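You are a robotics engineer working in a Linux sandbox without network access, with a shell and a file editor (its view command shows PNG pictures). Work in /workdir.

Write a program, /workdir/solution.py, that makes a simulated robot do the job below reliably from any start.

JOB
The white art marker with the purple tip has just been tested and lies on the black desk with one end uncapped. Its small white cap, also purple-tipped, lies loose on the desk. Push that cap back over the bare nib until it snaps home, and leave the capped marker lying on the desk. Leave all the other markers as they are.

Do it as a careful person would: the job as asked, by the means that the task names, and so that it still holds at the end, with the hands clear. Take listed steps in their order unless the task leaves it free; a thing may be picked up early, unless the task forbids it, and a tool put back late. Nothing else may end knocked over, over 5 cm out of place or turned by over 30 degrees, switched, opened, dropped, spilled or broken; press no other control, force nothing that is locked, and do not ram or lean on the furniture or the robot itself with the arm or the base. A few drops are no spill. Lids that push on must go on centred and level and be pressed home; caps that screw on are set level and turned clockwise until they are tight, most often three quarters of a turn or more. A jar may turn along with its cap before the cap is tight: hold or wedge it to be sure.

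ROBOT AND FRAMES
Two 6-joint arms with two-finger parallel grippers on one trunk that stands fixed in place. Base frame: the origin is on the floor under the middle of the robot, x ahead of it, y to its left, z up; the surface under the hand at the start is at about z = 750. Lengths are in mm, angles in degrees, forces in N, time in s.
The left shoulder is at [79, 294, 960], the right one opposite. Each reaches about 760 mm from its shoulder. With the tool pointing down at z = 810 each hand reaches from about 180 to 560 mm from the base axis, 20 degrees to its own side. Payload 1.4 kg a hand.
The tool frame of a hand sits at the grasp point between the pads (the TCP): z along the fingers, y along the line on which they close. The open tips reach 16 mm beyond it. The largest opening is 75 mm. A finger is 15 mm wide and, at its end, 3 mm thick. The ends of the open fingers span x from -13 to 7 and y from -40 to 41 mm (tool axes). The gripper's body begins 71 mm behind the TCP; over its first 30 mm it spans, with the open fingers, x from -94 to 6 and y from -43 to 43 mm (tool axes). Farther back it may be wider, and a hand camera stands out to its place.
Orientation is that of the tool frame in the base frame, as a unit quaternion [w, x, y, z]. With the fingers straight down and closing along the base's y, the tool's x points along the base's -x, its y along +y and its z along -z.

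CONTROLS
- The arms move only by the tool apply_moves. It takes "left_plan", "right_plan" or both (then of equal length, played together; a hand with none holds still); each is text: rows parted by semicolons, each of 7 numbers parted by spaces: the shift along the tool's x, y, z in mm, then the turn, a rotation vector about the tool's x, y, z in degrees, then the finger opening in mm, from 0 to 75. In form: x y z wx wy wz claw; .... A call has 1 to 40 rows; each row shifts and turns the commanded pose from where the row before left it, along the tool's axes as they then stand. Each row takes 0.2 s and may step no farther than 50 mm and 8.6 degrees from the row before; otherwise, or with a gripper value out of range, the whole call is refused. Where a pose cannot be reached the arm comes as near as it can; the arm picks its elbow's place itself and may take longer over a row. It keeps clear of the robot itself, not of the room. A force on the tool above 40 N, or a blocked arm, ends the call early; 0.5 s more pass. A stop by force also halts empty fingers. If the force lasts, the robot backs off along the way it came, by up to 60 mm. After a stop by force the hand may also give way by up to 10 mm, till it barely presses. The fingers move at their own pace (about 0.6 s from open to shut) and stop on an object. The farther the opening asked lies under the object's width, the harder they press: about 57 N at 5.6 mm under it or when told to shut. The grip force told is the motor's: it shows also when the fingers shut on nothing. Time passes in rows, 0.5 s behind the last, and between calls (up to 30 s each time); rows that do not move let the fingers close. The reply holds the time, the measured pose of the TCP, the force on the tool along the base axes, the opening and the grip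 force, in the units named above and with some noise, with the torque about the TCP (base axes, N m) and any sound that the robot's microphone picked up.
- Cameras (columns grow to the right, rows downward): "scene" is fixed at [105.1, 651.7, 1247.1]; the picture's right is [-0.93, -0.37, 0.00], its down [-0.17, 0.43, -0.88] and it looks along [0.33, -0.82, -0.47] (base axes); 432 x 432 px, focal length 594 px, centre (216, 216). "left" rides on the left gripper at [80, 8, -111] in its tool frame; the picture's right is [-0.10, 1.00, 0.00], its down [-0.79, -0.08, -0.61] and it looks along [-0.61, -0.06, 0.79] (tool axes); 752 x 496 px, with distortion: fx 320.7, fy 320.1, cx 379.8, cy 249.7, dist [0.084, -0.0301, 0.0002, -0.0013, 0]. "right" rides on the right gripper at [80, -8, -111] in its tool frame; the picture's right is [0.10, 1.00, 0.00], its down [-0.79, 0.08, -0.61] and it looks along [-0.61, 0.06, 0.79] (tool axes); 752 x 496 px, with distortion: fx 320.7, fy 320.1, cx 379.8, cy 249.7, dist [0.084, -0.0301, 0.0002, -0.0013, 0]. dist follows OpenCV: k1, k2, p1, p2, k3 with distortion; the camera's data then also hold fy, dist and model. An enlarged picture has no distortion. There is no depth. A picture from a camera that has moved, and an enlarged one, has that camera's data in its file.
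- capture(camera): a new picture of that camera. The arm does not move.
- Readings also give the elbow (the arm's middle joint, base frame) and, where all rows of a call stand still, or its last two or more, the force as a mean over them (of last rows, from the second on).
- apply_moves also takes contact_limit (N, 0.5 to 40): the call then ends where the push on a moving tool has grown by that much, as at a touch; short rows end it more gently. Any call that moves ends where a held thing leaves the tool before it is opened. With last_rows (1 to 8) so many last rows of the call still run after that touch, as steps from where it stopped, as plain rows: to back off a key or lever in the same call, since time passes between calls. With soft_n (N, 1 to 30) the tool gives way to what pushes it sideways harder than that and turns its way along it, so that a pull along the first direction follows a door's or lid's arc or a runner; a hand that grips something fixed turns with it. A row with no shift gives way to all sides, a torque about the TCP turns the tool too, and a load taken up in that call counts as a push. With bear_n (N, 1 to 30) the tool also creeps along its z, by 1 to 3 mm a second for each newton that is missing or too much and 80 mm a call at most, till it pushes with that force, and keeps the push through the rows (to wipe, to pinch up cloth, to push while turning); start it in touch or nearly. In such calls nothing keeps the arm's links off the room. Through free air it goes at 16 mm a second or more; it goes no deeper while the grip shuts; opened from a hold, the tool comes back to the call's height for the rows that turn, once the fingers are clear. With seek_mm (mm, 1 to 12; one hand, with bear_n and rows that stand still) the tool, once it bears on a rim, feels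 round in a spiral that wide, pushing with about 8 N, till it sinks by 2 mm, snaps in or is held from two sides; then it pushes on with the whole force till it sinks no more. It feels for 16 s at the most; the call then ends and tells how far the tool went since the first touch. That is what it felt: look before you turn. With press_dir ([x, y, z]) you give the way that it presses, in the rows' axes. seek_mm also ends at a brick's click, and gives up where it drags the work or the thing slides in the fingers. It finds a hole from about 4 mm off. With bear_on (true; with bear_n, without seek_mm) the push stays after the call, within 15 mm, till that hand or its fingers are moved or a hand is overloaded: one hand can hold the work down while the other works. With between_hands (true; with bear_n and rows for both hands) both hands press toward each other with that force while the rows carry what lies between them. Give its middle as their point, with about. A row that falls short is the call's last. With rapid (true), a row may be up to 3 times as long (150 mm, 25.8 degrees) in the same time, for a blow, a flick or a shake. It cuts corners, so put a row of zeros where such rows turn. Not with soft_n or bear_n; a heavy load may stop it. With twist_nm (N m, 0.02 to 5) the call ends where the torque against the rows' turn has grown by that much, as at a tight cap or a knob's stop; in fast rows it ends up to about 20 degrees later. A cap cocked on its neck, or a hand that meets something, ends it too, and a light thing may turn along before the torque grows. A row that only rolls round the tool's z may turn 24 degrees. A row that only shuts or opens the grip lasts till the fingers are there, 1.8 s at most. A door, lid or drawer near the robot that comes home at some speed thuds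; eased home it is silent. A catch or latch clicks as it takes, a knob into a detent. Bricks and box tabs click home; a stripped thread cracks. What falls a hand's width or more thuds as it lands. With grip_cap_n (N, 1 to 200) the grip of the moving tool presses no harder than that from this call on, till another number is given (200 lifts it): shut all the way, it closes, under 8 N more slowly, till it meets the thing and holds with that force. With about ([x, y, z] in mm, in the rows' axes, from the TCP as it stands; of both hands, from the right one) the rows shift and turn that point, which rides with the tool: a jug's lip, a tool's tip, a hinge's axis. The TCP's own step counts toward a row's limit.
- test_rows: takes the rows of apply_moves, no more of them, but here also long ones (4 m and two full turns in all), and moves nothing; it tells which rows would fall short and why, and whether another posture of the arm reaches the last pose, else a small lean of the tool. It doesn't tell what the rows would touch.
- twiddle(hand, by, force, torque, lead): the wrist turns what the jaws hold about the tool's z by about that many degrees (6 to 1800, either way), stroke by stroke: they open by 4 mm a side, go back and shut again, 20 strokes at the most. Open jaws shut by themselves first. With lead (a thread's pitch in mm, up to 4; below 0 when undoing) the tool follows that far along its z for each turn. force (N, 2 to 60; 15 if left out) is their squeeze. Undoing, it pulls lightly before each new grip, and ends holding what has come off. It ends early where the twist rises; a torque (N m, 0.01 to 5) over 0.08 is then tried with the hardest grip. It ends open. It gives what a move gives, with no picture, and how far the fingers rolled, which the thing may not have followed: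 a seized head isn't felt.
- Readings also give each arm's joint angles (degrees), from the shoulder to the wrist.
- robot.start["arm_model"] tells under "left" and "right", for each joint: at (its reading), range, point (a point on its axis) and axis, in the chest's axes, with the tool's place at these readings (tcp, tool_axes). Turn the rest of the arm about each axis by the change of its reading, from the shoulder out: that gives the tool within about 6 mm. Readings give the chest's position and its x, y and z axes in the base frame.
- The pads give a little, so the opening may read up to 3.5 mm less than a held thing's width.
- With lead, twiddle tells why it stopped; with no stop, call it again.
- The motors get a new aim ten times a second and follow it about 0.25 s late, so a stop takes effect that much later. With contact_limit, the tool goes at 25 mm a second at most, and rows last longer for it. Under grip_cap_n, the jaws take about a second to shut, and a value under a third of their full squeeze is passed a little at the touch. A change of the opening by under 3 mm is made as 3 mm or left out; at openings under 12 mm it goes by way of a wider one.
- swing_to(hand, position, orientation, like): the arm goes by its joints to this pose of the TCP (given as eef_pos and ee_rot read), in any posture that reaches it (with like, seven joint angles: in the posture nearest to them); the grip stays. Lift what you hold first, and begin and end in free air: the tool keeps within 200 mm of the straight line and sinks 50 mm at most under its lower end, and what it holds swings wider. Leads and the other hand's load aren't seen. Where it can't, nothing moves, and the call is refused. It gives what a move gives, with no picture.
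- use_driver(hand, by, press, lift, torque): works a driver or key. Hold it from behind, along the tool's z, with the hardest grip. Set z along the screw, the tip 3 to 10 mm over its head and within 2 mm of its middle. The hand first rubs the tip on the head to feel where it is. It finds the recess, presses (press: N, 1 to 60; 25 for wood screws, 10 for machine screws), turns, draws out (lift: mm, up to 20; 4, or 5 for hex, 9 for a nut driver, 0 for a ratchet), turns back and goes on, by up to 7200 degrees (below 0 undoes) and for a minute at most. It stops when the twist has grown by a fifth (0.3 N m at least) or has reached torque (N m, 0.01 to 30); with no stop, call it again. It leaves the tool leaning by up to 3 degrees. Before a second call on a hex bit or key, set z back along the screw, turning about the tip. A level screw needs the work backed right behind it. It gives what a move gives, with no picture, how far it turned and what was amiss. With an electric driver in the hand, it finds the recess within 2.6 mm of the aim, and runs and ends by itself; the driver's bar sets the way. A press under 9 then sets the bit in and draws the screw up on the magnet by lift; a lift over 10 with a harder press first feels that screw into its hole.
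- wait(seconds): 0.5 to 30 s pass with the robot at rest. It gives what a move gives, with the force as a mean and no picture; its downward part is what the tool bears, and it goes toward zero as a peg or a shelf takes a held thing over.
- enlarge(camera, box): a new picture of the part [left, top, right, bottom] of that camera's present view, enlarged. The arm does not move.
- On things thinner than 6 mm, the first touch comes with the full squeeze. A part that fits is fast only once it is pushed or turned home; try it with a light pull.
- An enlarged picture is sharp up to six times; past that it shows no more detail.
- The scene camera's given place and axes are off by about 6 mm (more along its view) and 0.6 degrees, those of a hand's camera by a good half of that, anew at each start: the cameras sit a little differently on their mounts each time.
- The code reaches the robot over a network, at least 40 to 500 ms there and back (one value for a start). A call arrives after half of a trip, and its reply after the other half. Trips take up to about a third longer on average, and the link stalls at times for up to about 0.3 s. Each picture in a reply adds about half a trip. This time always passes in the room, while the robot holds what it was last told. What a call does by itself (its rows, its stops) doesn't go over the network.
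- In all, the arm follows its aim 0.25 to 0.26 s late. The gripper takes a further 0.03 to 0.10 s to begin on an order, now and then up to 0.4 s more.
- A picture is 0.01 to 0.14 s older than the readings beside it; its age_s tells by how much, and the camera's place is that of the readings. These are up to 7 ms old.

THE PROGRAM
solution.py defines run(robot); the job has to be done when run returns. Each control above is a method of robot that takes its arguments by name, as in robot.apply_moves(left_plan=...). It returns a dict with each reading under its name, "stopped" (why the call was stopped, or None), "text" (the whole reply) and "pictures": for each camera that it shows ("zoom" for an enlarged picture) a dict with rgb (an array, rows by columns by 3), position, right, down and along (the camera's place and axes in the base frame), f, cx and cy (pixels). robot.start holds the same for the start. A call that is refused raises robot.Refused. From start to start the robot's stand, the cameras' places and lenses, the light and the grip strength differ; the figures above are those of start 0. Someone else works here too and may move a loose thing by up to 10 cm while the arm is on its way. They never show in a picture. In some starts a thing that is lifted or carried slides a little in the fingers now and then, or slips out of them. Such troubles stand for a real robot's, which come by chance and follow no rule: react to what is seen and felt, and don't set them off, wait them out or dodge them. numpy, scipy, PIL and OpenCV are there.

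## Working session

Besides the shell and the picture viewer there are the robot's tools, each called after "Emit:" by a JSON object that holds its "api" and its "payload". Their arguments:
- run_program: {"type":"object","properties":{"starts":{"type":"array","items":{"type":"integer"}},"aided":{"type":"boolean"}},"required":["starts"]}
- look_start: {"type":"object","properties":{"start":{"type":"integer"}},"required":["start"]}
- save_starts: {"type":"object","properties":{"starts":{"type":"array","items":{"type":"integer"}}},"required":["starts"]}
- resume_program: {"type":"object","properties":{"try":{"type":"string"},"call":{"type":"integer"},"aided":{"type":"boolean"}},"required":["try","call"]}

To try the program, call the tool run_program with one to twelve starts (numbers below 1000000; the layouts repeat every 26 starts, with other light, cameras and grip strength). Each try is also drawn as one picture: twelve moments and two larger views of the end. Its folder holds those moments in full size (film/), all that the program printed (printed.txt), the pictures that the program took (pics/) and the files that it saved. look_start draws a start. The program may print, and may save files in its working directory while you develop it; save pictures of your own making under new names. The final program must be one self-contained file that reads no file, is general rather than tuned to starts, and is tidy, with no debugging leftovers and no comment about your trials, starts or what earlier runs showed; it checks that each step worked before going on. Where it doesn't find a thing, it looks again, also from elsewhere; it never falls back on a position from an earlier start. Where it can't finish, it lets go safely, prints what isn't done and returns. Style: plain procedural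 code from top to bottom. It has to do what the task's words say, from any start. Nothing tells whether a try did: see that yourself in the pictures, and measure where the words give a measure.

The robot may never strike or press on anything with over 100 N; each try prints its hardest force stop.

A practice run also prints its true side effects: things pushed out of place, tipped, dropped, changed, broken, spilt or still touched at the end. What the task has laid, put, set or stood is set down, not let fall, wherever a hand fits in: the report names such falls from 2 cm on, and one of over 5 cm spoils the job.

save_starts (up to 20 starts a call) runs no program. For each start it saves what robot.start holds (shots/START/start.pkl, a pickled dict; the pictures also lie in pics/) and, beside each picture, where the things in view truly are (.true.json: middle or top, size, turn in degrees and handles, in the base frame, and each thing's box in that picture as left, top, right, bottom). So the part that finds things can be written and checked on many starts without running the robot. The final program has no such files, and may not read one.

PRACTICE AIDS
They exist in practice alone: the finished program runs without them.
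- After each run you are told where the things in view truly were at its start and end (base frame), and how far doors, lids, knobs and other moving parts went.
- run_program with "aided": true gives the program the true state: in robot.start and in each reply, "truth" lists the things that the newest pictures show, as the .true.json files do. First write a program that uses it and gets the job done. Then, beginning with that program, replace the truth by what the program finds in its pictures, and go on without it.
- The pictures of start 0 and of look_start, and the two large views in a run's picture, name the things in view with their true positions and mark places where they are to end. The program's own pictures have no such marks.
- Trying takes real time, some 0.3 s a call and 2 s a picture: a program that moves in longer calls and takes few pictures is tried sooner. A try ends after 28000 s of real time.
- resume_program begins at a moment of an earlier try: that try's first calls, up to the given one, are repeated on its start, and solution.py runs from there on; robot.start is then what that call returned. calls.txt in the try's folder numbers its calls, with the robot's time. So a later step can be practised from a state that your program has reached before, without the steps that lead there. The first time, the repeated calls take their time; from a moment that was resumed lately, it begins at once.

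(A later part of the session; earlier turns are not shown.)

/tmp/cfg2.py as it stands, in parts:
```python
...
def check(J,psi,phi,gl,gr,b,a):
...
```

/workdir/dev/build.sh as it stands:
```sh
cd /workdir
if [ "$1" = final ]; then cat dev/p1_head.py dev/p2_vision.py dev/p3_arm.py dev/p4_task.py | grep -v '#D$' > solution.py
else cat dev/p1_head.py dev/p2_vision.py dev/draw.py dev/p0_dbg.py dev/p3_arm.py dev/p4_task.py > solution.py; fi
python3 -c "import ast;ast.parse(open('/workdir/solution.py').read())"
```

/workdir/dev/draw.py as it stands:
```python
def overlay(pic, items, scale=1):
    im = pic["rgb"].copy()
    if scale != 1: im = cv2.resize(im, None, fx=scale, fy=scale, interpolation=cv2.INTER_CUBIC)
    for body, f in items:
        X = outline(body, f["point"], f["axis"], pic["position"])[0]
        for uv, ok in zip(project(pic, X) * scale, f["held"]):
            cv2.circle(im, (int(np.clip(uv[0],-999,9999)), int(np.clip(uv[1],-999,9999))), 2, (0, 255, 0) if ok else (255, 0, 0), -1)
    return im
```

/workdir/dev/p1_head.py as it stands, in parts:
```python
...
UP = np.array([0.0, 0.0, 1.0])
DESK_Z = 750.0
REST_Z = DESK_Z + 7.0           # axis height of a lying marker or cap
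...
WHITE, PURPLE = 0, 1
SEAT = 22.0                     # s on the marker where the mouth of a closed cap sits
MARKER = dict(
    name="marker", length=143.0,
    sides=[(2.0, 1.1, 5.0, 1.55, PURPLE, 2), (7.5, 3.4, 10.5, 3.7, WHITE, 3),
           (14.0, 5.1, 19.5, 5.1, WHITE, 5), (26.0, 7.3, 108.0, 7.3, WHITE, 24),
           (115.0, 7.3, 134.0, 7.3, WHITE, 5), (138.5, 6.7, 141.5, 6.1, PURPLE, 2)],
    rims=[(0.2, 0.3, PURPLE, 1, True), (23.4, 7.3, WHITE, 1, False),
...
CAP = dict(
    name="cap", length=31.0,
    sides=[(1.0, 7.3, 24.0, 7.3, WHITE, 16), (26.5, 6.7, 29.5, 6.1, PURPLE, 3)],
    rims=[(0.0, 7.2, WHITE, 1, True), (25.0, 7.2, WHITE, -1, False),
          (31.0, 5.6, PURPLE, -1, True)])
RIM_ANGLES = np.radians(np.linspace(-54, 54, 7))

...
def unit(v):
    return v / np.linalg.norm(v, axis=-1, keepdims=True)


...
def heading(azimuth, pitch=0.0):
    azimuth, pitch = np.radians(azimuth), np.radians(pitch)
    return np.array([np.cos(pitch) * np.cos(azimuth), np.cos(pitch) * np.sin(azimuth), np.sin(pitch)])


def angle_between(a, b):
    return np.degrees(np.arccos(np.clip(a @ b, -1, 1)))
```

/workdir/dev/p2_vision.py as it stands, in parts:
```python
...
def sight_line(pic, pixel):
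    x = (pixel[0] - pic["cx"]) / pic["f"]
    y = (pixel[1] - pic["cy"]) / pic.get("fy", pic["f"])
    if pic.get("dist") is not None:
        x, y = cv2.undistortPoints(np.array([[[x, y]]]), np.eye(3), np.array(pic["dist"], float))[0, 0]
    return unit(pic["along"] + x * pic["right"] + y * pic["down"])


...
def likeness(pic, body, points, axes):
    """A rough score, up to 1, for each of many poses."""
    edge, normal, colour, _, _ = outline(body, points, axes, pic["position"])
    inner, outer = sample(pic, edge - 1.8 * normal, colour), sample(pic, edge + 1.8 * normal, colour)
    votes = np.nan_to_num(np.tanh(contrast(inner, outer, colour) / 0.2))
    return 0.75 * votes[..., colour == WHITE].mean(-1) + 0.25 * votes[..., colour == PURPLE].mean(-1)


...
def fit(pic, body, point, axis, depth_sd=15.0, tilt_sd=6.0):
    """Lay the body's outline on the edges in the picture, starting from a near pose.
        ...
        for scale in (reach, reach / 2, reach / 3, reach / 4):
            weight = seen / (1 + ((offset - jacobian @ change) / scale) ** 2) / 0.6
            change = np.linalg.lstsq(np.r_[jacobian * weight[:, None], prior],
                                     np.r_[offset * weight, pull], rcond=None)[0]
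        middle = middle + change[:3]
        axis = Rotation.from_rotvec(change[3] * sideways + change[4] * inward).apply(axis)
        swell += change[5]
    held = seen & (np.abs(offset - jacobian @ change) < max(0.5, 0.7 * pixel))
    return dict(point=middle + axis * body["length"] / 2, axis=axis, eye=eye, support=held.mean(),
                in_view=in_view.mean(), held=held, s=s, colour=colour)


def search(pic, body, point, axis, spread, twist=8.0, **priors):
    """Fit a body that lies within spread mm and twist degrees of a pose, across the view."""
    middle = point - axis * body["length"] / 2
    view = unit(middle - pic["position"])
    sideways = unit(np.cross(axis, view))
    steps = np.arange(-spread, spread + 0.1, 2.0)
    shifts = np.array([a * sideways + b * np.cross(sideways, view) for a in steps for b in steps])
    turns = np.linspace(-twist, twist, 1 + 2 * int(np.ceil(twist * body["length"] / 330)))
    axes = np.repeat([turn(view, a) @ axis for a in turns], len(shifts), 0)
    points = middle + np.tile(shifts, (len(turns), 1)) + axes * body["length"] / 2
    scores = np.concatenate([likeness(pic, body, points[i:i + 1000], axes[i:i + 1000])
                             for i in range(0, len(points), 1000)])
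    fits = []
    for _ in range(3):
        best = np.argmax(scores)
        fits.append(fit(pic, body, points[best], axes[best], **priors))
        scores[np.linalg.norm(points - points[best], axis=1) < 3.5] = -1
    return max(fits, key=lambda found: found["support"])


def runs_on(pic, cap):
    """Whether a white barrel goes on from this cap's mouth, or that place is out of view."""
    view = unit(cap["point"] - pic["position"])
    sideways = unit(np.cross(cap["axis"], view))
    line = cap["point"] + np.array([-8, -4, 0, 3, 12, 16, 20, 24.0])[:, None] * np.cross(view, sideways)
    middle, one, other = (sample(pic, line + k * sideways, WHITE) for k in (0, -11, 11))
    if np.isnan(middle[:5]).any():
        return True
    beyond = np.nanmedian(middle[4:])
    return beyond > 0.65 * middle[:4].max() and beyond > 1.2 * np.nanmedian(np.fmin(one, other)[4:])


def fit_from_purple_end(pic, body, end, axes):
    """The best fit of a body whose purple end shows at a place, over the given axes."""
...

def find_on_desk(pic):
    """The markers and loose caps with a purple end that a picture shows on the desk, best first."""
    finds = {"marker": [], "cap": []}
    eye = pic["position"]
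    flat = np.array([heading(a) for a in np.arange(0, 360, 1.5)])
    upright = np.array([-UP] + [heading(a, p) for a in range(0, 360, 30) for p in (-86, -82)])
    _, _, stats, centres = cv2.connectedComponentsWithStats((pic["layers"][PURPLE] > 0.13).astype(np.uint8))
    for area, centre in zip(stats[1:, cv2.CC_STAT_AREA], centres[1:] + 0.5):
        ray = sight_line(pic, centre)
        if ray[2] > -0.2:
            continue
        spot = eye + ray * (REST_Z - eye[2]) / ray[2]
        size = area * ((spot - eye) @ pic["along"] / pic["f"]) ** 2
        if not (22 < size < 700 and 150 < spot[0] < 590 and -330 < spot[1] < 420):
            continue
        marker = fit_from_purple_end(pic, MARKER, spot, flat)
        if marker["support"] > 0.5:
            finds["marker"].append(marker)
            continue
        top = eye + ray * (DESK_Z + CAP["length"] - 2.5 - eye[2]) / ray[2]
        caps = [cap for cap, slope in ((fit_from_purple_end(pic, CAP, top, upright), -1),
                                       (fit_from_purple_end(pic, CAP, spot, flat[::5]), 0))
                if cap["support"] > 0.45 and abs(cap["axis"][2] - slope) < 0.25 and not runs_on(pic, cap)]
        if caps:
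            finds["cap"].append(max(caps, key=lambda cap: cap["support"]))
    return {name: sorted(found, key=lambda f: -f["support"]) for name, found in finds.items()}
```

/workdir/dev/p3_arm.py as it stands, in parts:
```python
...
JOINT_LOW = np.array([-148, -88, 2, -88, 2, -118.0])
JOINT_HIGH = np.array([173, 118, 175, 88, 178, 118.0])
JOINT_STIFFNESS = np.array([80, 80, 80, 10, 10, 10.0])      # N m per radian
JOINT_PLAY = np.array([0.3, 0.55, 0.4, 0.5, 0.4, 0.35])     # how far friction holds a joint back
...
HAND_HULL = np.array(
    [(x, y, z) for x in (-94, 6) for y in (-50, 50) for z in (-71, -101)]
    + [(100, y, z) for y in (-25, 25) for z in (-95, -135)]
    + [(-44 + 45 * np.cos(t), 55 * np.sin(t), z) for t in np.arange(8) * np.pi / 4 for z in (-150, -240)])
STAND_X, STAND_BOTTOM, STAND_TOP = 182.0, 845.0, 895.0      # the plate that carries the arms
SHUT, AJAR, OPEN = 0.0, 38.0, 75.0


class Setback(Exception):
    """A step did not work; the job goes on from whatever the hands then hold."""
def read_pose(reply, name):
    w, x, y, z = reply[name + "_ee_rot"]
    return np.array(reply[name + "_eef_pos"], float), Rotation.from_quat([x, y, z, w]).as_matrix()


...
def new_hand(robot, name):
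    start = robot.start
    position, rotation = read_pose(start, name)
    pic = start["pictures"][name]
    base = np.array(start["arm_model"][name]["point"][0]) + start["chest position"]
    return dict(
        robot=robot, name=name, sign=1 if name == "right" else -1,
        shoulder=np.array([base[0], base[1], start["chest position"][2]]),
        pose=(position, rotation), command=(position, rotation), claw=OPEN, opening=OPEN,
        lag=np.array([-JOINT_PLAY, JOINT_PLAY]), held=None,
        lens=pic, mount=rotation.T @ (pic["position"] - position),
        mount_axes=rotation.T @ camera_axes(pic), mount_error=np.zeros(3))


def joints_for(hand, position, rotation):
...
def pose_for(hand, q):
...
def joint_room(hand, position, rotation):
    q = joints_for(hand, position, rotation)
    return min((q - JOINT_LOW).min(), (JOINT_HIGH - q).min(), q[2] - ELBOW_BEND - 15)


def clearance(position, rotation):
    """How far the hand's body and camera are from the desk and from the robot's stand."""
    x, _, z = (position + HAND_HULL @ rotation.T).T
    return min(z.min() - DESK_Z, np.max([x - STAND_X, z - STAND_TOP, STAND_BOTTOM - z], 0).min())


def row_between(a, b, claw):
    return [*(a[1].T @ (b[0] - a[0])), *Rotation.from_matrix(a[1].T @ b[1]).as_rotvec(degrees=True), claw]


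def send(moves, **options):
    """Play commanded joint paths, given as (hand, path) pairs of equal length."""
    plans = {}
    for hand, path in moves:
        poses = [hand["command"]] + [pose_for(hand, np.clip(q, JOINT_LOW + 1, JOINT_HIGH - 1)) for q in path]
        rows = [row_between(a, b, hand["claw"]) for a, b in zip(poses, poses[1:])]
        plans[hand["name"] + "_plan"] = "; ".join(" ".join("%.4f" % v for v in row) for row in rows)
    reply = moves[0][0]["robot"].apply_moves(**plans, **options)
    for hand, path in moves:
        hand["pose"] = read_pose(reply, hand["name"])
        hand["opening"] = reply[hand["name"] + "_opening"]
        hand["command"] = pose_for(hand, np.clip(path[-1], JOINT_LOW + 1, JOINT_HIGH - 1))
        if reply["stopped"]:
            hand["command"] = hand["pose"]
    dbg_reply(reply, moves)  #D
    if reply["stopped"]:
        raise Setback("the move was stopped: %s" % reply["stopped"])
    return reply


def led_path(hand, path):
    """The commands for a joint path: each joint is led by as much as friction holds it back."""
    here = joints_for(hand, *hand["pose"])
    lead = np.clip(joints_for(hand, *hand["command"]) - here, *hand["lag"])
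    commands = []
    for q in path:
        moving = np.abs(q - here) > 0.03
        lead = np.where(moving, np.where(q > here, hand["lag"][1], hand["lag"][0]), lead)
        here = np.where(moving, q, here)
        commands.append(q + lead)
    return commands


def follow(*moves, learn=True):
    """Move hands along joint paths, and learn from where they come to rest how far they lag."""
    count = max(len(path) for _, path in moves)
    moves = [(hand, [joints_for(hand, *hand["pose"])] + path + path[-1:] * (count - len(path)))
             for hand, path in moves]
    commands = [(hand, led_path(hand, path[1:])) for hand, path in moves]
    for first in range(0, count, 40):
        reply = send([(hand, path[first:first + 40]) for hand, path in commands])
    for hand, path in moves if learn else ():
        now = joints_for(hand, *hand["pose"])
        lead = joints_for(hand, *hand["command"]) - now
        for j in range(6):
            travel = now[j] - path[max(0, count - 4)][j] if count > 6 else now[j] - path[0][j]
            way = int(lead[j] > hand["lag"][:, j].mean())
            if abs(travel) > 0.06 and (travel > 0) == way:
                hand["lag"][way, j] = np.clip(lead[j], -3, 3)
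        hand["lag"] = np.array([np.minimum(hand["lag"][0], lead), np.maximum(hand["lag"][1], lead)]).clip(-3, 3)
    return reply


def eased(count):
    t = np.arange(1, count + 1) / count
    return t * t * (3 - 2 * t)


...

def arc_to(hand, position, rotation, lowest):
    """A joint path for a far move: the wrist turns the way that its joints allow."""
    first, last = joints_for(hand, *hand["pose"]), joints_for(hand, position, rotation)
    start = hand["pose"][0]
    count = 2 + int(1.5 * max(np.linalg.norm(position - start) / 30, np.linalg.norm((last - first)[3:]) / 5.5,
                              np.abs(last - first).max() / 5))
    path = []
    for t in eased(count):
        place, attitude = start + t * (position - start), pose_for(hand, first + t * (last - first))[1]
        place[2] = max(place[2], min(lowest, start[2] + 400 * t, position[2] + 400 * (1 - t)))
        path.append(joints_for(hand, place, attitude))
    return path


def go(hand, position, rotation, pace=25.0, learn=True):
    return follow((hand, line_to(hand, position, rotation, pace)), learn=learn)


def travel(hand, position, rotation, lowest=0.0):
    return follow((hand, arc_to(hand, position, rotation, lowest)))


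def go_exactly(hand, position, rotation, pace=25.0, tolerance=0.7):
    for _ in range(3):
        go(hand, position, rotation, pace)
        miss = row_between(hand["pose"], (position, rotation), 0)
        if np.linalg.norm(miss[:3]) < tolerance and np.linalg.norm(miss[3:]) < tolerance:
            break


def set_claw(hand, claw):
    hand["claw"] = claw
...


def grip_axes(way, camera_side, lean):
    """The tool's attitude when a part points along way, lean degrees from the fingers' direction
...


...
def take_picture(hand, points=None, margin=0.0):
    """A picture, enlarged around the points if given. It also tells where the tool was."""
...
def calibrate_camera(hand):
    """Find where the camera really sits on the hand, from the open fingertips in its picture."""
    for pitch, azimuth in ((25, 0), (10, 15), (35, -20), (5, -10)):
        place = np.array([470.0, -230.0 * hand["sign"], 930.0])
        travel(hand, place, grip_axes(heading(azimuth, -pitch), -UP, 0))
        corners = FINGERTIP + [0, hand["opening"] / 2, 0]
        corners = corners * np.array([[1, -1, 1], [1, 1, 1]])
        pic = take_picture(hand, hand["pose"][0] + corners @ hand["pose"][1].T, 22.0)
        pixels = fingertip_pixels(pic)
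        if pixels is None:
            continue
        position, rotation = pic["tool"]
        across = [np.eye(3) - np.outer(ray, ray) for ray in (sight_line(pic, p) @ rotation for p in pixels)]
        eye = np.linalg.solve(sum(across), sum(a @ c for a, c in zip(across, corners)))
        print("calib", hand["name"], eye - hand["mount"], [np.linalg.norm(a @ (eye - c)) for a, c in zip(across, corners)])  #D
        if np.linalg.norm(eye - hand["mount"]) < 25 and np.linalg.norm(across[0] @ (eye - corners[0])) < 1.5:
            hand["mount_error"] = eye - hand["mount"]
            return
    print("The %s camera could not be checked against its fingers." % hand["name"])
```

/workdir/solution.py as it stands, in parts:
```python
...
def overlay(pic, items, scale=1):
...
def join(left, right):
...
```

View /tmp/m.png

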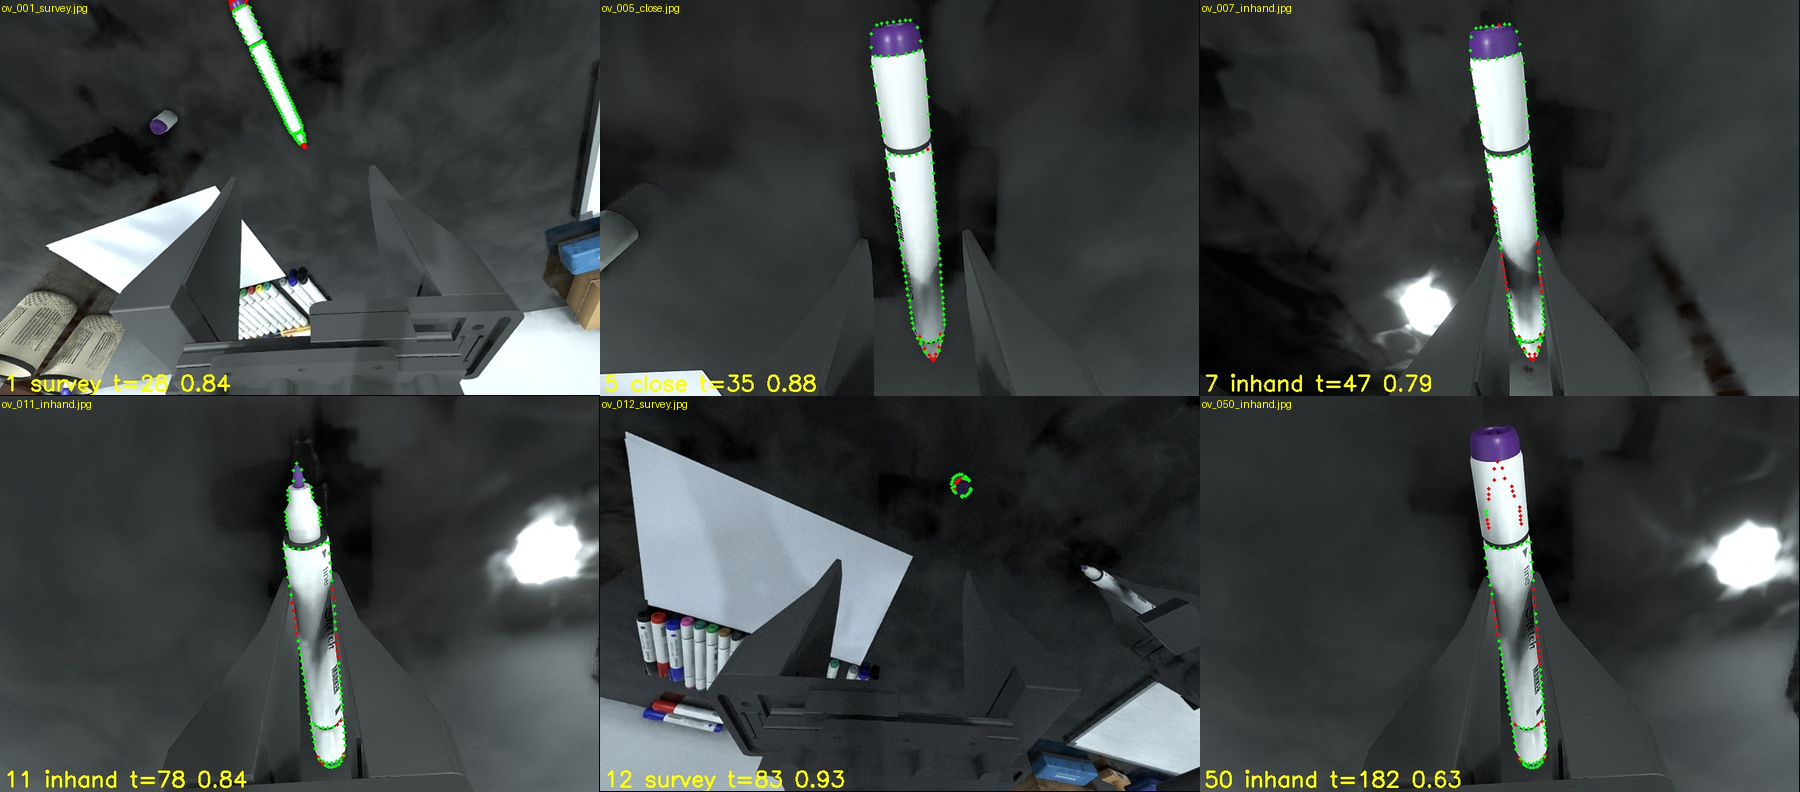

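```bash
cd /workdir; cp -r dev dev_v1
python3 - <<'EOF'
import re
p='dev/p1_head.py'; s=open(p).read()
s=s.replace('''RIM_ANGLES =''','''CAPPED = dict(                  # its point is the closed end of the cap
    name="capped marker", length=152.0,
    sides=[(1.5, 6.1, 4.5, 6.7, PURPLE, 3), (9.0, 7.3, 28.0, 7.3, WHITE, 5),
           (35.0, 7.3, 117.0, 7.3, WHITE, 24), (124.0, 7.3, 143.0, 7.3, WHITE, 5),
           (147.5, 6.7, 150.5, 6.1, PURPLE, 3)],
    rims=[(0.0, 5.6, PURPLE, 1, True), (6.0, 7.2, WHITE, 1, False), (32.4, 7.3, WHITE, 1, False),
          (119.7, 7.3, WHITE, -1, False), (146.0, 7.2, WHITE, -1, False),
          (152.0, 5.6, PURPLE, -1, True)])
RIM_ANGLES =''')
open(p,'w').write(s)

p='dev/p2_vision.py'; s=open(p).read()
old=s[s.index('def search('):s.index('def runs_on(')]
new='''def best_fit(pic, body, points, axes, **priors):
    """The best of the fits that start from the three likeliest of many poses."""
    scores = np.concatenate([likeness(pic, body, points[i:i + 1000], axes[i:i + 1000])
                             for i in range(0, len(points), 1000)])
    fits = []
    for _ in range(3):
        best = np.argmax(scores)
        fits.append(fit(pic, body, points[best], axes[best], **priors))
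        scores[np.linalg.norm(points - points[best], axis=1) < 3.5] = -1
    return max(fits, key=lambda found: found["support"])


def search(pic, body, near, spread, twist=8.0):
    """Fit a body that lies within spread mm and twist degrees of a pose, across the view."""
    middle = near["point"] - near["axis"] * body["length"] / 2
    view = unit(middle - pic["position"])
    sideways = unit(np.cross(near["axis"], view))
    steps = np.arange(-spread, spread + 0.1, 2.0)
    shifts = np.array([a * sideways + b * np.cross(sideways, view) for a in steps for b in steps])
    turns = np.linspace(-twist, twist, 1 + 2 * int(np.ceil(twist * body["length"] / 330)))
    axes = np.repeat([turn(view, a) @ near["axis"] for a in turns], len(shifts), 0)
    points = middle + np.tile(shifts, (len(turns), 1)) + axes * body["length"] / 2
    return best_fit(pic, body, points, axes, tilt_sd=5.0)


def search_in_fingers(pic, body, near):
    """Fit a held body, which may have slid or swung between the pads since it was last seen."""
    found = fit(pic, body, near["point"], near["axis"], depth_sd=3.0, tilt_sd=3.0)
    if found["support"] > 0.85 * near["support"]:
        return found
    position, rotation = pic["tool"]
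    pivot, closing = position + rotation @ [0, 0, 10], rotation[:, 1]
    poses = [(pivot + spin @ (near["point"] - pivot + slide * near["axis"]) + sink * rotation[:, 2],
              spin @ near["axis"])
             for spin in (turn(closing, a) for a in np.arange(-30, 31, 3))
             for slide in np.arange(-20, 21, 2) for sink in (-3, 0, 3)]
    moved = best_fit(pic, body, *np.array(poses).swapaxes(0, 1), depth_sd=4.0)
    return moved if moved["support"] > found["support"] + 0.04 else found


'''
s=s.replace(old,new)
old=s[s.index('def find_on_desk('):]
new='''def find_on_desk(pic, marker_body):
    """The markers and loose caps with a purple end that a picture shows within reach, best first."""
    markers, caps = [], []
    eye = pic["position"]
    flat = np.array([heading(a) for a in np.arange(0, 360, 1.5)])
    upright = np.array([-UP] + [heading(a, p) for a in range(0, 360, 30) for p in (-86, -82)])
    _, _, stats, centres = cv2.connectedComponentsWithStats((pic["layers"][PURPLE] > 0.13).astype(np.uint8))
    for area, centre in zip(stats[1:, cv2.CC_STAT_AREA], centres[1:] + 0.5):
        ray = sight_line(pic, centre)
        if ray[2] > -0.2:
            continue
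        spot = eye + ray * (REST_Z - eye[2]) / ray[2]
        size = area * ((spot - eye) @ pic["along"] / pic["f"]) ** 2
        if not (22 < size < 700 and 150 < spot[0] < 590 and -330 < spot[1] < 450):
            continue
        marker = fit_from_purple_end(pic, marker_body, spot, flat)
        if marker["support"] > 0.5:
            markers.append(marker)
            continue
        top = eye + ray * (DESK_Z + CAP["length"] - 2.5 - eye[2]) / ray[2]
        fits = [cap for cap, slope in ((fit_from_purple_end(pic, CAP, top, upright), -1),
                                       (fit_from_purple_end(pic, CAP, spot, flat[::5]), 0))
                if cap["support"] > 0.45 and abs(cap["axis"][2] - slope) < 0.25 and not runs_on(pic, cap)]
        if fits:
            caps.append(max(fits, key=lambda cap: cap["support"]))
    return [sorted(finds, key=lambda found: -found["support"]) for finds in (markers, caps)]


'''
s=s.replace(old,new)
s=s.replace('''    return dict(point=middle + axis * body["length"] / 2, axis=axis, eye=eye, support=held.mean(),
                in_view=in_view.mean(), held=held, s=s, colour=colour)''','''    return dict(point=middle + axis * body["length"] / 2, axis=axis, eye=eye, support=held.mean(),
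                held=held,  #D
                support_in_view=held.sum() / max(in_view.sum(), 25))''')
open(p,'w').write(s)

p='dev/p3_arm.py'; s=open(p).read()
s=s.replace('''lag=np.array([-JOINT_PLAY, JOINT_PLAY]), held=None,''','''lag=np.array([-JOINT_PLAY, JOINT_PLAY]), held=None, desk=DESK_Z,''')
old=s[s.index('def clearance('):s.index('def row_between(')]
new='''def desk_clearance(position, rotation):
    return (position + HAND_HULL @ rotation.T)[:, 2].min() - DESK_Z


def stand_clearance(position, rotation):
    x, _, z = (position + HAND_HULL @ rotation.T).T
    return np.max([x - STAND_X, z - STAND_TOP, STAND_BOTTOM - z], 0).min()


'''
s=s.replace(old,new)
old=s[s.index('def send('):s.index('def led_path(')]
new='''def note_readings(hand, reply):
    hand["pose"] = read_pose(reply, hand["name"])
    hand["opening"] = reply[hand["name"] + "_opening"]


def send(moves):
    """Play commanded joint paths, given as (hand, path) pairs of equal length."""
    robot, plans, ends = moves[0][0]["robot"], {}, []
    for hand, path in moves:
        poses = [hand["command"]] + [pose_for(hand, np.clip(q, JOINT_LOW + 1, JOINT_HIGH - 1)) for q in path]
        rows = [row_between(a, b, hand["claw"]) for a, b in zip(poses, poses[1:])]
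        plans[hand["name"] + "_plan"] = "; ".join(" ".join("%.4f" % v for v in row) for row in rows)
        ends.append(poses[-1])
    try:
        reply = robot.apply_moves(**plans)
    except robot.Refused as refusal:
        raise Setback("a move was refused: %s" % refusal)
    for (hand, _), end in zip(moves, ends):
        note_readings(hand, reply)
        hand["command"] = hand["pose"] if reply["stopped"] else end
    dbg_reply(reply, moves)  #D
    if reply["stopped"]:
        raise Setback("a move was stopped: %s" % reply["stopped"])
    for hand, _ in moves:
        if hand["held"] and hand["opening"] < THINNEST_GRIP:
            raise Setback("the %s has left the fingers" % hand["held"]["body"]["name"])
    return reply


'''
s=s.replace(old,new)
s=s.replace('''SHUT, AJAR, OPEN = 0.0, 38.0, 75.0
''','''SHUT, AJAR, OPEN = 0.0, 38.0, 75.0
THINNEST_GRIP, THICKEST_GRIP = 9.0, 18.0                    # openings that mean a part is held
''')
s=s.replace('''    for hand, path in moves if learn else ():
''','''    for hand, path in moves:  #D
        dbg_joints(hand, path)  #D
    for hand, path in moves if learn else ():
''')
old=s[s.index('def arc_to('):s.index('def go(')]
new='''def arc_to(hand, position, rotation, lowest):
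    """A joint path for a far move: the wrist turns the way that its joints allow, and on the
    way the tool stays above lowest and the hand off the desk."""
    first, last = joints_for(hand, *hand["pose"]), joints_for(hand, position, rotation)
    start = hand["pose"][0]
    count = 2 + int(1.5 * max(np.linalg.norm(position - start) / 30, np.linalg.norm((last - first)[3:]) / 5.5,
                              np.abs(last - first).max() / 5, (lowest - min(start[2], position[2])) / 15))
    path = []
    for t in eased(count):
        place, attitude = start + t * (position - start), pose_for(hand, first + t * (last - first))[1]
        needed = max(lowest, place[2] + 40 - desk_clearance(place, attitude))
        place[2] = max(place[2], min(needed, start[2] + 400 * t, position[2] + 400 * (1 - t)))
        path.append(joints_for(hand, place, attitude))
    return path


'''
s=s.replace(old,new)
open(p,'w').write(s)
EOF
cat > dev/p0_dbg.py <<'EOF'
np.set_printoptions(precision=2, suppress=True, linewidth=200, legacy="1.25")
DBG = dict(n=0, t=0.0, file=open("log.txt", "w"))
KNOWN = ("clock", "left_", "right_", "chest", "left joints", "right joints")
def log(*a):
    print(*a, file=DBG["file"], flush=True)
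def dbg_reply(reply, moves):
    DBG["t"] = reply["clock"]
    extra = [l for l in reply["text"].split("\n") if not l.startswith(KNOWN)]
    for hand, path in moves:
        n = hand["name"]
        goal = pose_for(hand, path[-1])
        log("t=%.1f %s rows %d at %s cmd-off %s op %.1f/%.0f F %s" % (reply["clock"], n, len(path), hand["pose"][0], goal[0] - hand["pose"][0], reply[n + "_opening"], reply[n + "_grasp_force"], reply[n + "_wrist_force"]))
    if extra or reply["stopped"]:
        log("   !!", reply["stopped"], extra)
    if reply.get("truth"):
        log("   truth", [(t["name"][:6], t["centre"], t.get("yaw"), t.get("tilt")) for t in reply["truth"] if "purple" in t["name"] or "fine" in t["name"]])
def dbg_joints(hand, path):
    now = joints_for(hand, *hand["pose"])
    log("      J", hand["name"], "want", path[-1] - path[0], "miss", now - path[-1], "lead", joints_for(hand, *hand["command"]) - now, "lag", hand["lag"][0], hand["lag"][1])
def dbg_pic(tag, pic, items):
    DBG["n"] += 1
    im = overlay(pic, items)
    cv2.putText(im, "%d %s t=%.0f " % (DBG["n"], tag, DBG["t"]) + " ".join("%.2f" % f["support"] for _, f in items), (5, 490), 0, 0.9, (255, 255, 0), 2)
    cv2.imwrite("ov_%03d_%s.jpg" % (DBG["n"], tag), im[..., ::-1])
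    import pickle
    pickle.dump(({k: v for k, v in pic.items() if k != "layers"}, items), open("pk_%03d_%s.pkl" % (DBG["n"], tag), "wb"))
    log("   pic", DBG["n"], tag, [(b["name"], "%.2f/%.2f" % (f["support"], f["support_in_view"]), np.round(f["point"], 1).tolist(), np.round(f["axis"], 2).tolist()) for b, f in items])
def say(*a):
    log("SAY", *a)
    print("t=%.0f" % DBG["t"], *a)
EOF
sed -i 's/        print("calib"/        log("calib"/' dev/p3_arm.py
cat > dev/p4_task.py <<'EOF'
# ---------------------------------------------------------------- finding the parts

SURVEY_PLACES = ((335, 130, 160), (420, 100, 160), (340, -30, 140), (340, 280, 180),
                 (275, 80, 160), (440, -40, 145), (430, 260, 175))      # left hand: x, y, camera side


def is_standing(found):
    return found["axis"][2] < -0.7


def ends_of(body, found):
    return [found["point"], found["point"] - body["length"] * found["axis"]]


def distance_from(body, found, place):
    """The distance of a place from a part, seen from above."""
    return min(np.linalg.norm((found["point"] - s * found["axis"] - place)[:2])
               for s in np.linspace(0, body["length"], 12))


def park(hand):
    """Take a hand to its own side, out of the other's way; a held part stays near the desk."""
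    place = np.array([350.0, -310.0 * hand["sign"], hand["desk"] + (55 if hand["held"] else 150)])
    rotation = hand["pose"][1]
    if rotation[2, 2] > -0.8 or joint_room(hand, place, rotation) < 5:
        rotation = grip_axes(-UP, heading(180), 0)
    if np.linalg.norm(place - hand["pose"][0]) > 20:
        travel(hand, place, rotation, lowest=place[2])


def look_closely(hand, body, expected, spread):
    """Find a part on the desk again in an enlarged picture; None if it is not where expected."""
    pic = take_picture(hand, ends_of(body, expected), spread + 14)
    found = search(pic, body, expected, spread)
    dbg_pic("close", pic, [(body, found)])  #D
    return found if found["support"] > 0.55 else None


def survey(job, hand, body):
    """Look over the desk for a part, from one place after another."""
    hand["claw"] = OPEN
    side = -hand["sign"]
    for x, y, azimuth in SURVEY_PLACES:
        travel(hand, np.array([x, side * y + 50 * (1 - side), 930.0]),
               grip_axes(-UP, heading(side * azimuth), 0), lowest=860)
        pic = take_picture(hand)
        markers, caps = find_on_desk(pic, job["marker"])
        dbg_pic("survey", pic, [(job["marker"], f) for f in markers] + [(CAP, f) for f in caps])  #D
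        finds, other_body, others = (caps, job["marker"], markers) if body is CAP else (markers, CAP, caps)
        if others and not holder_of(job, other_body):
            job["on desk"][other_body["name"]] = (other_body, others[0], None)
        for rough in finds:
            found = look_closely(hand, body, rough, 6.0)
            if found:
                return found
    raise Setback("the %s was not found" % body["name"])


def look_again(hand, body, expected, spread):
    found = look_closely(hand, body, expected, spread)
    if found is None:
        raise Setback("the %s is no longer where it was seen" % body["name"])
    return found


def held_pose(hand, tool=None):
    position, rotation = tool or hand["pose"]
    held = hand["held"]
    return dict(point=position + rotation @ held["point"], axis=rotation @ held["axis"], support=held["support"])


def keep_held_pose(hand, pic, found):
    position, rotation = pic["tool"]
    hand["held"].update(point=rotation.T @ (found["point"] - position), axis=rotation.T @ found["axis"],
                        support=found["support"])
    log("   held", hand["name"], hand["held"]["point"], hand["held"]["axis"], "lean %.1f" % np.degrees(np.arctan2(*hand["held"]["axis"][[0, 2]])), "support %.2f" % found["support"])  #D


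def look_in_hand(hand):
    """See how the part sits in the fingers."""
    body = hand["held"]["body"]
    pic = take_picture(hand, ends_of(body, held_pose(hand)), 24.0)
    found = search_in_fingers(pic, body, held_pose(hand, pic["tool"]))
    dbg_pic("inhand", pic, [(body, found)])  #D
    if found["support"] < 0.3:
        raise Setback("the %s does not show in the fingers" % body["name"])
    keep_held_pose(hand, pic, found)


# ---------------------------------------------------------------- picking up and laying down

# A grip is (way, lean, s, azimuth). The way is 1 if the working end points toward the camera and
# -1 if away from it, the lean is the angle between the fingers and the part, s is where the
# fingertips are, and azimuth is the camera's side for a standing cap, None for a lying part.
MARKER_JOIN_GRIPS = [(1, 90.0, 47.0, None)]
CAP_JOIN_GRIPS = [(1, 60.0, 14.0, None)] + [(1, 25.0, 11.0, a) for a in range(0, 360, 15)]
SPARE_PLACES = {"left": ((360, 200), (370, 60), (330, 340)), "right": ((340, -60), (370, 100), (320, -200))}


def carrying_grips(body):
    """Groups of grips that are good enough to move a part, the steadiest first."""
    shifts = (0.0,) if body is CAP else (0.0, 30.0)
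    return [[(way, lean, body["length"] / 2 + side * shift, None) for way in (1, -1) for side in (1, -1)]
            for lean in (90.0, 75.0, 60.0) for shift in shifts] + [CAP_JOIN_GRIPS[1:]]


def grasp_pose(found, grip):
    way, lean, s, azimuth = grip
    if is_standing(found):
        rotation = grip_axes(-UP, heading(azimuth), lean)
        return found["point"] - s * found["axis"] - rotation @ [2.5, 0, 16], rotation
    rotation = grip_axes(way * unit(found["axis"] * [1, 1, 0]), UP, lean)
    return found["point"] - s * found["axis"] - 6.5 * UP - rotation @ [-0.5, 0, 16], rotation


def holder_of(job, body):
    return next((hand for hand in job["hands"] if hand["held"] and hand["held"]["body"] is body), None)


def neighbours(job, body):
    return [(other, found) for other, found, _ in job["on desk"].values() if other is not body]


def choose_grip(job, hand, body, found, groups):
    """From the first group that has one, the grip with the most room for joints, hand and fingers."""
    def room(grip):
        position, rotation = grasp_pose(found, grip)
        margins = [check(position + height * UP) for height in (0, 30, 55) for check in (
            lambda place: joint_room(hand, place, rotation), lambda place: stand_clearance(place, rotation))]
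        fingers = [position + rotation @ [0, y, 10] for y in (-24, 24)]
        return min(margins + [distance_from(*near, finger) - 8 for near in neighbours(job, body) for finger in fingers])

    for grips in groups:
        grips = [grip for grip in grips if is_standing(found) == (grip[3] is not None)]
        if grips and max(map(room, grips)) > 8:
            return max(grips, key=room)
    return None


def grasp(job, hand, body, found, grip):
    """Close in on a part by sight, shut the fingers, lift it and check that it came along."""
    position, rotation = grasp_pose(found, grip)
    hand["claw"] = AJAR
    travel(hand, position + 55 * UP, rotation, lowest=850)
    found = look_again(hand, body, found, 24.0)
    for height in (27, 8, 0, 0, 0) if body is CAP else (27, 0, 0, 0):
        position, rotation = grasp_pose(found, grip)
        miss = np.abs(row_between(hand["pose"], (position, rotation), 0)[:3])
        log("   grasp miss", height, np.array(row_between(hand["pose"], (position, rotation), 0)))  #D
        if (miss < ((1.5, 2.0, 1.5) if body is CAP else (4.0, 4.0, 2.0))).all():
            break
        go(hand, position + height * UP, rotation, pace=12.0, learn=height > 0 or is_standing(found))
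        found = look_again(hand, body, found, 6.0)
    set_claw(hand, SHUT)
    if not THINNEST_GRIP < hand["opening"] < THICKEST_GRIP:
        raise Setback("the fingers missed the %s" % body["name"])
    position, rotation = hand["pose"]
    point, axis = rotation.T @ (found["point"] - position), rotation.T @ found["axis"]
    hand["held"] = dict(body=body, grip=grip, point=point * [1, 0, 1], axis=unit(axis * [1, 0, 1]), support=0.7)
    hand["desk"] = min(end[2] for end in ends_of(body, found)) - (0 if is_standing(found) else 7)
    if body is MARKER and job["home"] is None:
        job["home"] = dict(found, hand=hand, grip=grip)
    go(hand, position + 30 * UP, rotation, pace=10.0)
    look_in_hand(hand)


def pick_up(job, hand, body, groups):
    """Find a part and take it in one of the grips; False if this hand cannot reach any."""
    park(other_hand(job, hand))
    _, found, laid_by = job["on desk"].pop(body["name"], (None, None, None))
    if laid_by is not hand:
        found = survey(job, hand, body)
    grip = choose_grip(job, hand, body, found, groups)
    log("   grip", hand["name"], body["name"], grip)  #D
    if grip is None:
        job["on desk"][body["name"]] = (body, found, None)
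        return False
    grasp(job, hand, body, found, grip)
    return True


def other_hand(job, hand):
    return job["hands"][hand is job["hands"][0]]


def tool_pose_for(hand, point, axis, camera_side):
    """The tool pose that puts the held part's point and axis there."""
    held = hand["held"]
    own = grip_axes(held["axis"], held["grip"][0] * np.cross([0, 1, 0], held["axis"]), 0)
    rotation = grip_axes(axis, camera_side, 0) @ own.T
    return point - rotation @ held["point"], rotation


def lay_down(job, hand, point, axis, camera_side=UP):
    """Carry the held part to a place, lower it until the desk stops the hand, and let go."""
    body = hand["held"]["body"]
    point = np.array([point[0], point[1], hand["desk"] + (0 if axis[2] < -0.7 else 7)])
    position, rotation = tool_pose_for(hand, point, axis, camera_side)
    travel(hand, position + 28 * UP, rotation, lowest=position[2] + 38)
    look_in_hand(hand)
    position, rotation = tool_pose_for(hand, point, axis, camera_side)
    for depth in range(-12, 37, 4):
        before = hand["pose"][0][2]
        go(hand, position - depth * UP, rotation, pace=8.0, learn=False)
        height = hand["pose"][0][2]
        log("   down", depth, "lag %.1f step %.1f" % (height - position[2] + depth, before - height))  #D
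        if height - (position[2] - depth) > 4.0 and before - height < 1.5:
            break
    else:
        raise Setback("the desk was not felt under the %s" % body["name"])
    job["on desk"][body["name"]] = (body, held_pose(hand), hand)
    go(hand, *hand["pose"], learn=False)
    hand["held"] = None
    set_claw(hand, AJAR)
    go(hand, hand["pose"][0] + 50 * UP, rotation, pace=15.0)


def lay_aside(job, hand):
    """Set the held part down at a free place, turned so that the hand can take it either way."""
    body = hand["held"]["body"]
    places = [np.array([x, y, REST_Z]) for x, y in SPARE_PLACES[hand["name"]]]
    place = max(places, key=lambda place: min([140] + [distance_from(*near, place) for near in neighbours(job, body)]))
    inward = unit((hand["shoulder"] - place) * [1, 1, 0])
    if hand["held"]["grip"][3] is not None:
        lay_down(job, hand, place, -UP, inward)
    else:
        axis = np.cross(inward, UP) * hand["sign"]
        lay_down(job, hand, place + axis * body["length"] / 2, axis)


def fetch(job, hand, body, grips):
    """Get a part into a hand in one of the grips. Where the wrist cannot turn that far or the arm
    cannot reach, the part is first taken some other way and set down at a better place."""
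    other = other_hand(job, hand)
    for _ in range(8):
        holder = holder_of(job, body)
        if holder is hand and hand["held"]["grip"] in grips:
            return
        if holder:
            lay_aside(job, holder)
        elif not pick_up(job, hand, body, [grips] + carrying_grips(body)):
            if other["held"]:
                park(hand)
                lay_aside(job, other)
            if not pick_up(job, other, body, carrying_grips(body)):
                break
    raise Setback("the %s could not be taken in a useful grip" % body["name"])


# ---------------------------------------------------------------- joining

JOINT_PLACES = ((370, 205), (345, 230), (395, 225))     # of the nib; each gives another background
JOINT_AXIS = heading(-78, 17)
CAMERA_ROLL = {"left": 22.0, "right": -62.0}            # about that axis, from straight above
STAGES = (4.0, -4.0, -11.0, -18.0)                      # gaps from the nib to the cap's mouth


def camera_side(hand):
    sideways = unit(np.cross(UP, JOINT_AXIS))
    roll = np.radians(CAMERA_ROLL[hand["name"]])
    return np.cos(roll) * np.cross(JOINT_AXIS, sideways) + np.sin(roll) * sideways


def marker_beyond(s):
    """The stretch of the marker that a cap does not hide."""
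    return dict(MARKER, sides=[side for side in MARKER["sides"] if side[0] >= s],
                rims=[rim for rim in MARKER["rims"] if rim[0] >= s])


def view_joint(job, hand, gap, spread):
    """The marker and the cap in one hand's picture. job["skew"] is how far the right arm's
    readings put a place from where the left arm's readings put it."""
    other = other_hand(job, hand)
    own, facing = held_pose(hand), held_pose(other)
    facing["point"] = facing["point"] + hand["sign"] * job["skew"]
    facing["axis"] = -own["axis"]
    marker, cap = (own, facing) if hand["name"] == "left" else (facing, own)
    pic = take_picture(hand, ends_of(CAP, cap) + [marker["point"], marker["point"] - 90 * marker["axis"]], 12 + spread)
    bodies = [marker_beyond(1 - gap), CAP][::-hand["sign"]]
    own = search_in_fingers(pic, bodies[0], held_pose(hand, pic["tool"]))
    facing = search(pic, bodies[1], facing, spread)
    dbg_pic("joint", pic, [(bodies[0], own), (bodies[1], facing)])  #D
    if min(own["support_in_view"], facing["support_in_view"]) < 0.27:
        raise Setback("the %s camera does not show the cap and the nib clearly" % hand["name"])
    keep_held_pose(hand, pic, own)
    return (own, facing) if hand["name"] == "left" else (facing, own)


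def measure_joint(job, cameras, gap, spread):
    """The marker's axis, the mouth's offset from the nib and the cap's tilt from that axis, as the
    right arm reads them. Each view counts mainly across its line of sight."""
    views = [view_joint(job, hand, gap, spread) for hand in cameras]
    axis = views[0][0]["axis"]
    offset_weight, offset_sum, tilt_weight, tilt_sum = np.zeros((3, 3)), 0, np.zeros((3, 3)), 0
    for marker, cap in views:
        spin = Rotation.align_vectors([axis], [marker["axis"]])[0].as_matrix()
        ray = spin @ unit(cap["point"] - cap["eye"])
        across = unit(np.cross(axis, ray))
        weight = 0.85 * np.outer(across, across) + 0.15 * np.eye(3) - 0.147 * np.outer(ray, ray)
        offset_weight += weight
        offset_sum += weight @ spin @ (cap["point"] - marker["point"])
        weight = np.outer(across, across) + 0.01 * np.eye(3)
        tilt_weight += weight
        tilt_sum += weight @ spin @ (-cap["axis"] - marker["axis"])
    offset = np.linalg.solve(offset_weight, offset_sum)
    left, right = job["hands"]
    job["skew"] = held_pose(right)["point"] - offset - held_pose(left)["point"]
    log("JOINT gap %.2f" % (offset @ axis), "lat", offset - (offset @ axis) * axis, "tilt", np.degrees(np.linalg.solve(tilt_weight, tilt_sum)), "skew", job["skew"])  #D
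    return axis, offset, np.linalg.solve(tilt_weight, tilt_sum)


def steer_cap(right, axis, offset, tilt, gap):
    """Move the cap so that its mouth is on the marker's axis, gap mm before the nib."""
    position, rotation = right["pose"]
    mouth = held_pose(right)["point"]
    spin = Rotation.from_rotvec(np.cross(tilt, axis)).as_matrix()
    go_exactly(right, mouth + gap * axis - offset + spin @ (position - mouth), spin @ rotation, 8.0, 0.7)


def bring_together(job, place):
    """Hold the marker out, and the cap before its nib and in line with it."""
    left, right = job["hands"]
    nib = np.array([*place, 815.0])
    nib[2] += max(0, 28 - desk_clearance(*tool_pose_for(right, nib - SEAT * JOINT_AXIS, -JOINT_AXIS, camera_side(right))))
    travel(left, *tool_pose_for(left, nib, JOINT_AXIS, camera_side(left)))
    look_in_hand(left)
    go(left, *tool_pose_for(left, nib, JOINT_AXIS, camera_side(left)))
    aside = nib + 20 * camera_side(right)
    travel(right, *tool_pose_for(right, aside + 90 * JOINT_AXIS, -JOINT_AXIS, camera_side(right)), lowest=820)
    look_in_hand(right)
    job["joining"], job["skew"] = True, np.zeros(3)
    go(right, *tool_pose_for(right, aside + 45 * JOINT_AXIS, -JOINT_AXIS, camera_side(right)))
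    steer_cap(right, *measure_joint(job, [right], 45.0, 40.0), 18.0)
    steer_cap(right, *measure_joint(job, [right], 18.0, 10.0), 12.0)


def slide_on(job):
    """Slide the cap over the nib in stages, going on only while the two are in line."""
    left, right = job["hands"]
    gap, spread = 12.0, 10.0
    for _ in range(14):
        axis, offset, tilt = measure_joint(job, [right, left], gap, spread)
        gap, spread = offset @ axis, 4.0
        if gap < STAGES[-1] + 1.5:
            return axis
        in_line = np.linalg.norm(offset - gap * axis) < 1.5 and np.linalg.norm(tilt) < np.radians(3.5)
        if in_line or gap > STAGES[0] + 3:
            gap = next(stage for stage in STAGES if stage < gap - 1.5)
        steer_cap(right, axis, offset, tilt, gap)
    raise Setback("the cap would not slide over the nib")


def joint_give(hand, point, force):
    """How far each joint's command must lead for the hand to exert a force at a point."""
    q = joints_for(hand, *hand["pose"])
    position, rotation = pose_for(hand, q)
    local = rotation.T @ (point - position)
    torques = []
    for nudge in np.eye(6) * 0.01:
        moved, turned = pose_for(hand, q + nudge)
        torques.append(force @ (moved + turned @ local - point) / np.radians(0.01) / 1000)
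    return np.degrees(np.array(torques) / JOINT_STIFFNESS)


def press_home(job, axis):
    """Press both hands toward each other, harder step by step, until the cap snaps."""
    left, right = job["hands"]
    pushes = [(hand, joints_for(hand, *hand["command"]), joint_give(hand, held_pose(hand)["point"], way))
              for hand, way in ((left, held_pose(left)["axis"]), (right, -axis))]

    def push(forces):
        return send([(hand, [rest + force * give for force in forces]) for hand, rest, give in pushes])

    snapped, force = False, 0.0
    while force < 32 and not snapped:
        snapped = "snap" in push(force + np.array([1, 2, 3, 4, 4.0]))["text"]
        force += 4
    log("PRESS", force, snapped)  #D
    push(np.linspace(force, 0, 2 + int(force / 3))[1:])
    if snapped:
        note_capped(job)
        return
    axis, offset, _ = measure_joint(job, [right, left], -SEAT, 4.0)
    if offset @ axis > 0.6 - SEAT:
        raise Setback("the cap did not snap home")
    note_capped(job)


def note_capped(job):
    """From now on the left hand holds a capped marker and the right hand is to let go."""
    left, right = job["hands"]
    held = left["held"]
    held.update(body=CAPPED, point=held["point"] + (CAP["length"] - SEAT) * held["axis"], support=0.7)
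    job["marker"], right["held"] = CAPPED, None


def draw_apart(job):
    """Take the right hand straight back from the nib, with the cap if it is still loose."""
    right = job["hands"][1]
    if not right["held"]:
        set_claw(right, AJAR)
    go(right, right["pose"][0] + 70 * JOINT_AXIS + 10 * UP, right["pose"][1], pace=12.0)
    job["joining"] = False


# ---------------------------------------------------------------- the job

def put_back(job):
    """Lay the capped marker where and how it lay, and check it there."""
    home = job["home"]
    hand = home["hand"]
    park(other_hand(job, hand))
    fetch(job, hand, CAPPED, [home["grip"]])
    axis = unit(home["axis"] * [1, 1, 0])
    point = home["point"] + (CAP["length"] - SEAT) * axis
    lay_down(job, hand, point, axis)
    found = look_again(hand, CAPPED, job["on desk"].pop(CAPPED["name"])[1], 10.0)
    if np.linalg.norm((found["point"] - point)[:2]) > 25 or angle_between(found["axis"], axis) > 15:
        raise Setback("the capped marker has moved off its place")


def recover(job):
    """After a setback: see what the hands still hold and take them clear of the work."""
    reply = job["hands"][0]["robot"].wait(seconds=1.0)
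    for hand in job["hands"]:
        note_readings(hand, reply)
        if hand["opening"] < THINNEST_GRIP:
            hand["held"] = None
    if job["joining"]:
        draw_apart(job)
    for hand in job["hands"]:
        position, rotation = hand["pose"]
        if not hand["held"] and position[2] < DESK_Z + 90:
            set_claw(hand, AJAR)
            go(hand, position + 60 * UP, rotation, pace=15.0)


def let_go_safely(job):
    for hand in job["hands"][::-1]:
        try:
            if hand["held"]:
                lay_aside(job, hand)
            park(hand)
        except Setback as setback:
            print("The %s hand could not be cleared: %s." % (hand["name"], setback))


def run(robot):
    left, right = new_hand(robot, "left"), new_hand(robot, "right")
    job = {"hands": (left, right), "marker": MARKER, "on desk": {}, "home": None,
           "joining": False, "skew": np.zeros(3)}
    joins, done = 0, False
    for attempt in range(12):
        try:
            if attempt == 0:
                calibrate_camera(left)
                calibrate_camera(right)
            else:
                recover(job)
            if job["marker"] is MARKER:
                while not (holder_of(job, MARKER) is left and holder_of(job, CAP) is right):
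                    fetch(job, left, MARKER, MARKER_JOIN_GRIPS)
                    fetch(job, right, CAP, CAP_JOIN_GRIPS)
                joins += 1
                bring_together(job, JOINT_PLACES[(joins - 1) % len(JOINT_PLACES)])
                press_home(job, slide_on(job))
                draw_apart(job)
            put_back(job)
            done = True
            break
        except Setback as setback:
            log("SETBACK", setback)  #D
            print("t=%.0f" % DBG["t"], end=" ")  #D
            print("Trying again: %s." % setback)
    let_go_safely(job)
    if done:
        print("The cap is home and the marker lies on the desk.")
    elif job["marker"] is CAPPED:
        print("Not done: the cap is home, but the marker is not back in its place.")
    else:
        print("Not done: the cap is not on the marker.")
EOF
bash dev/build.sh; wc -l solution.py; python3 -c "
import solution as s"; rm -f log.txt
```

```text
1100 solution.py
```

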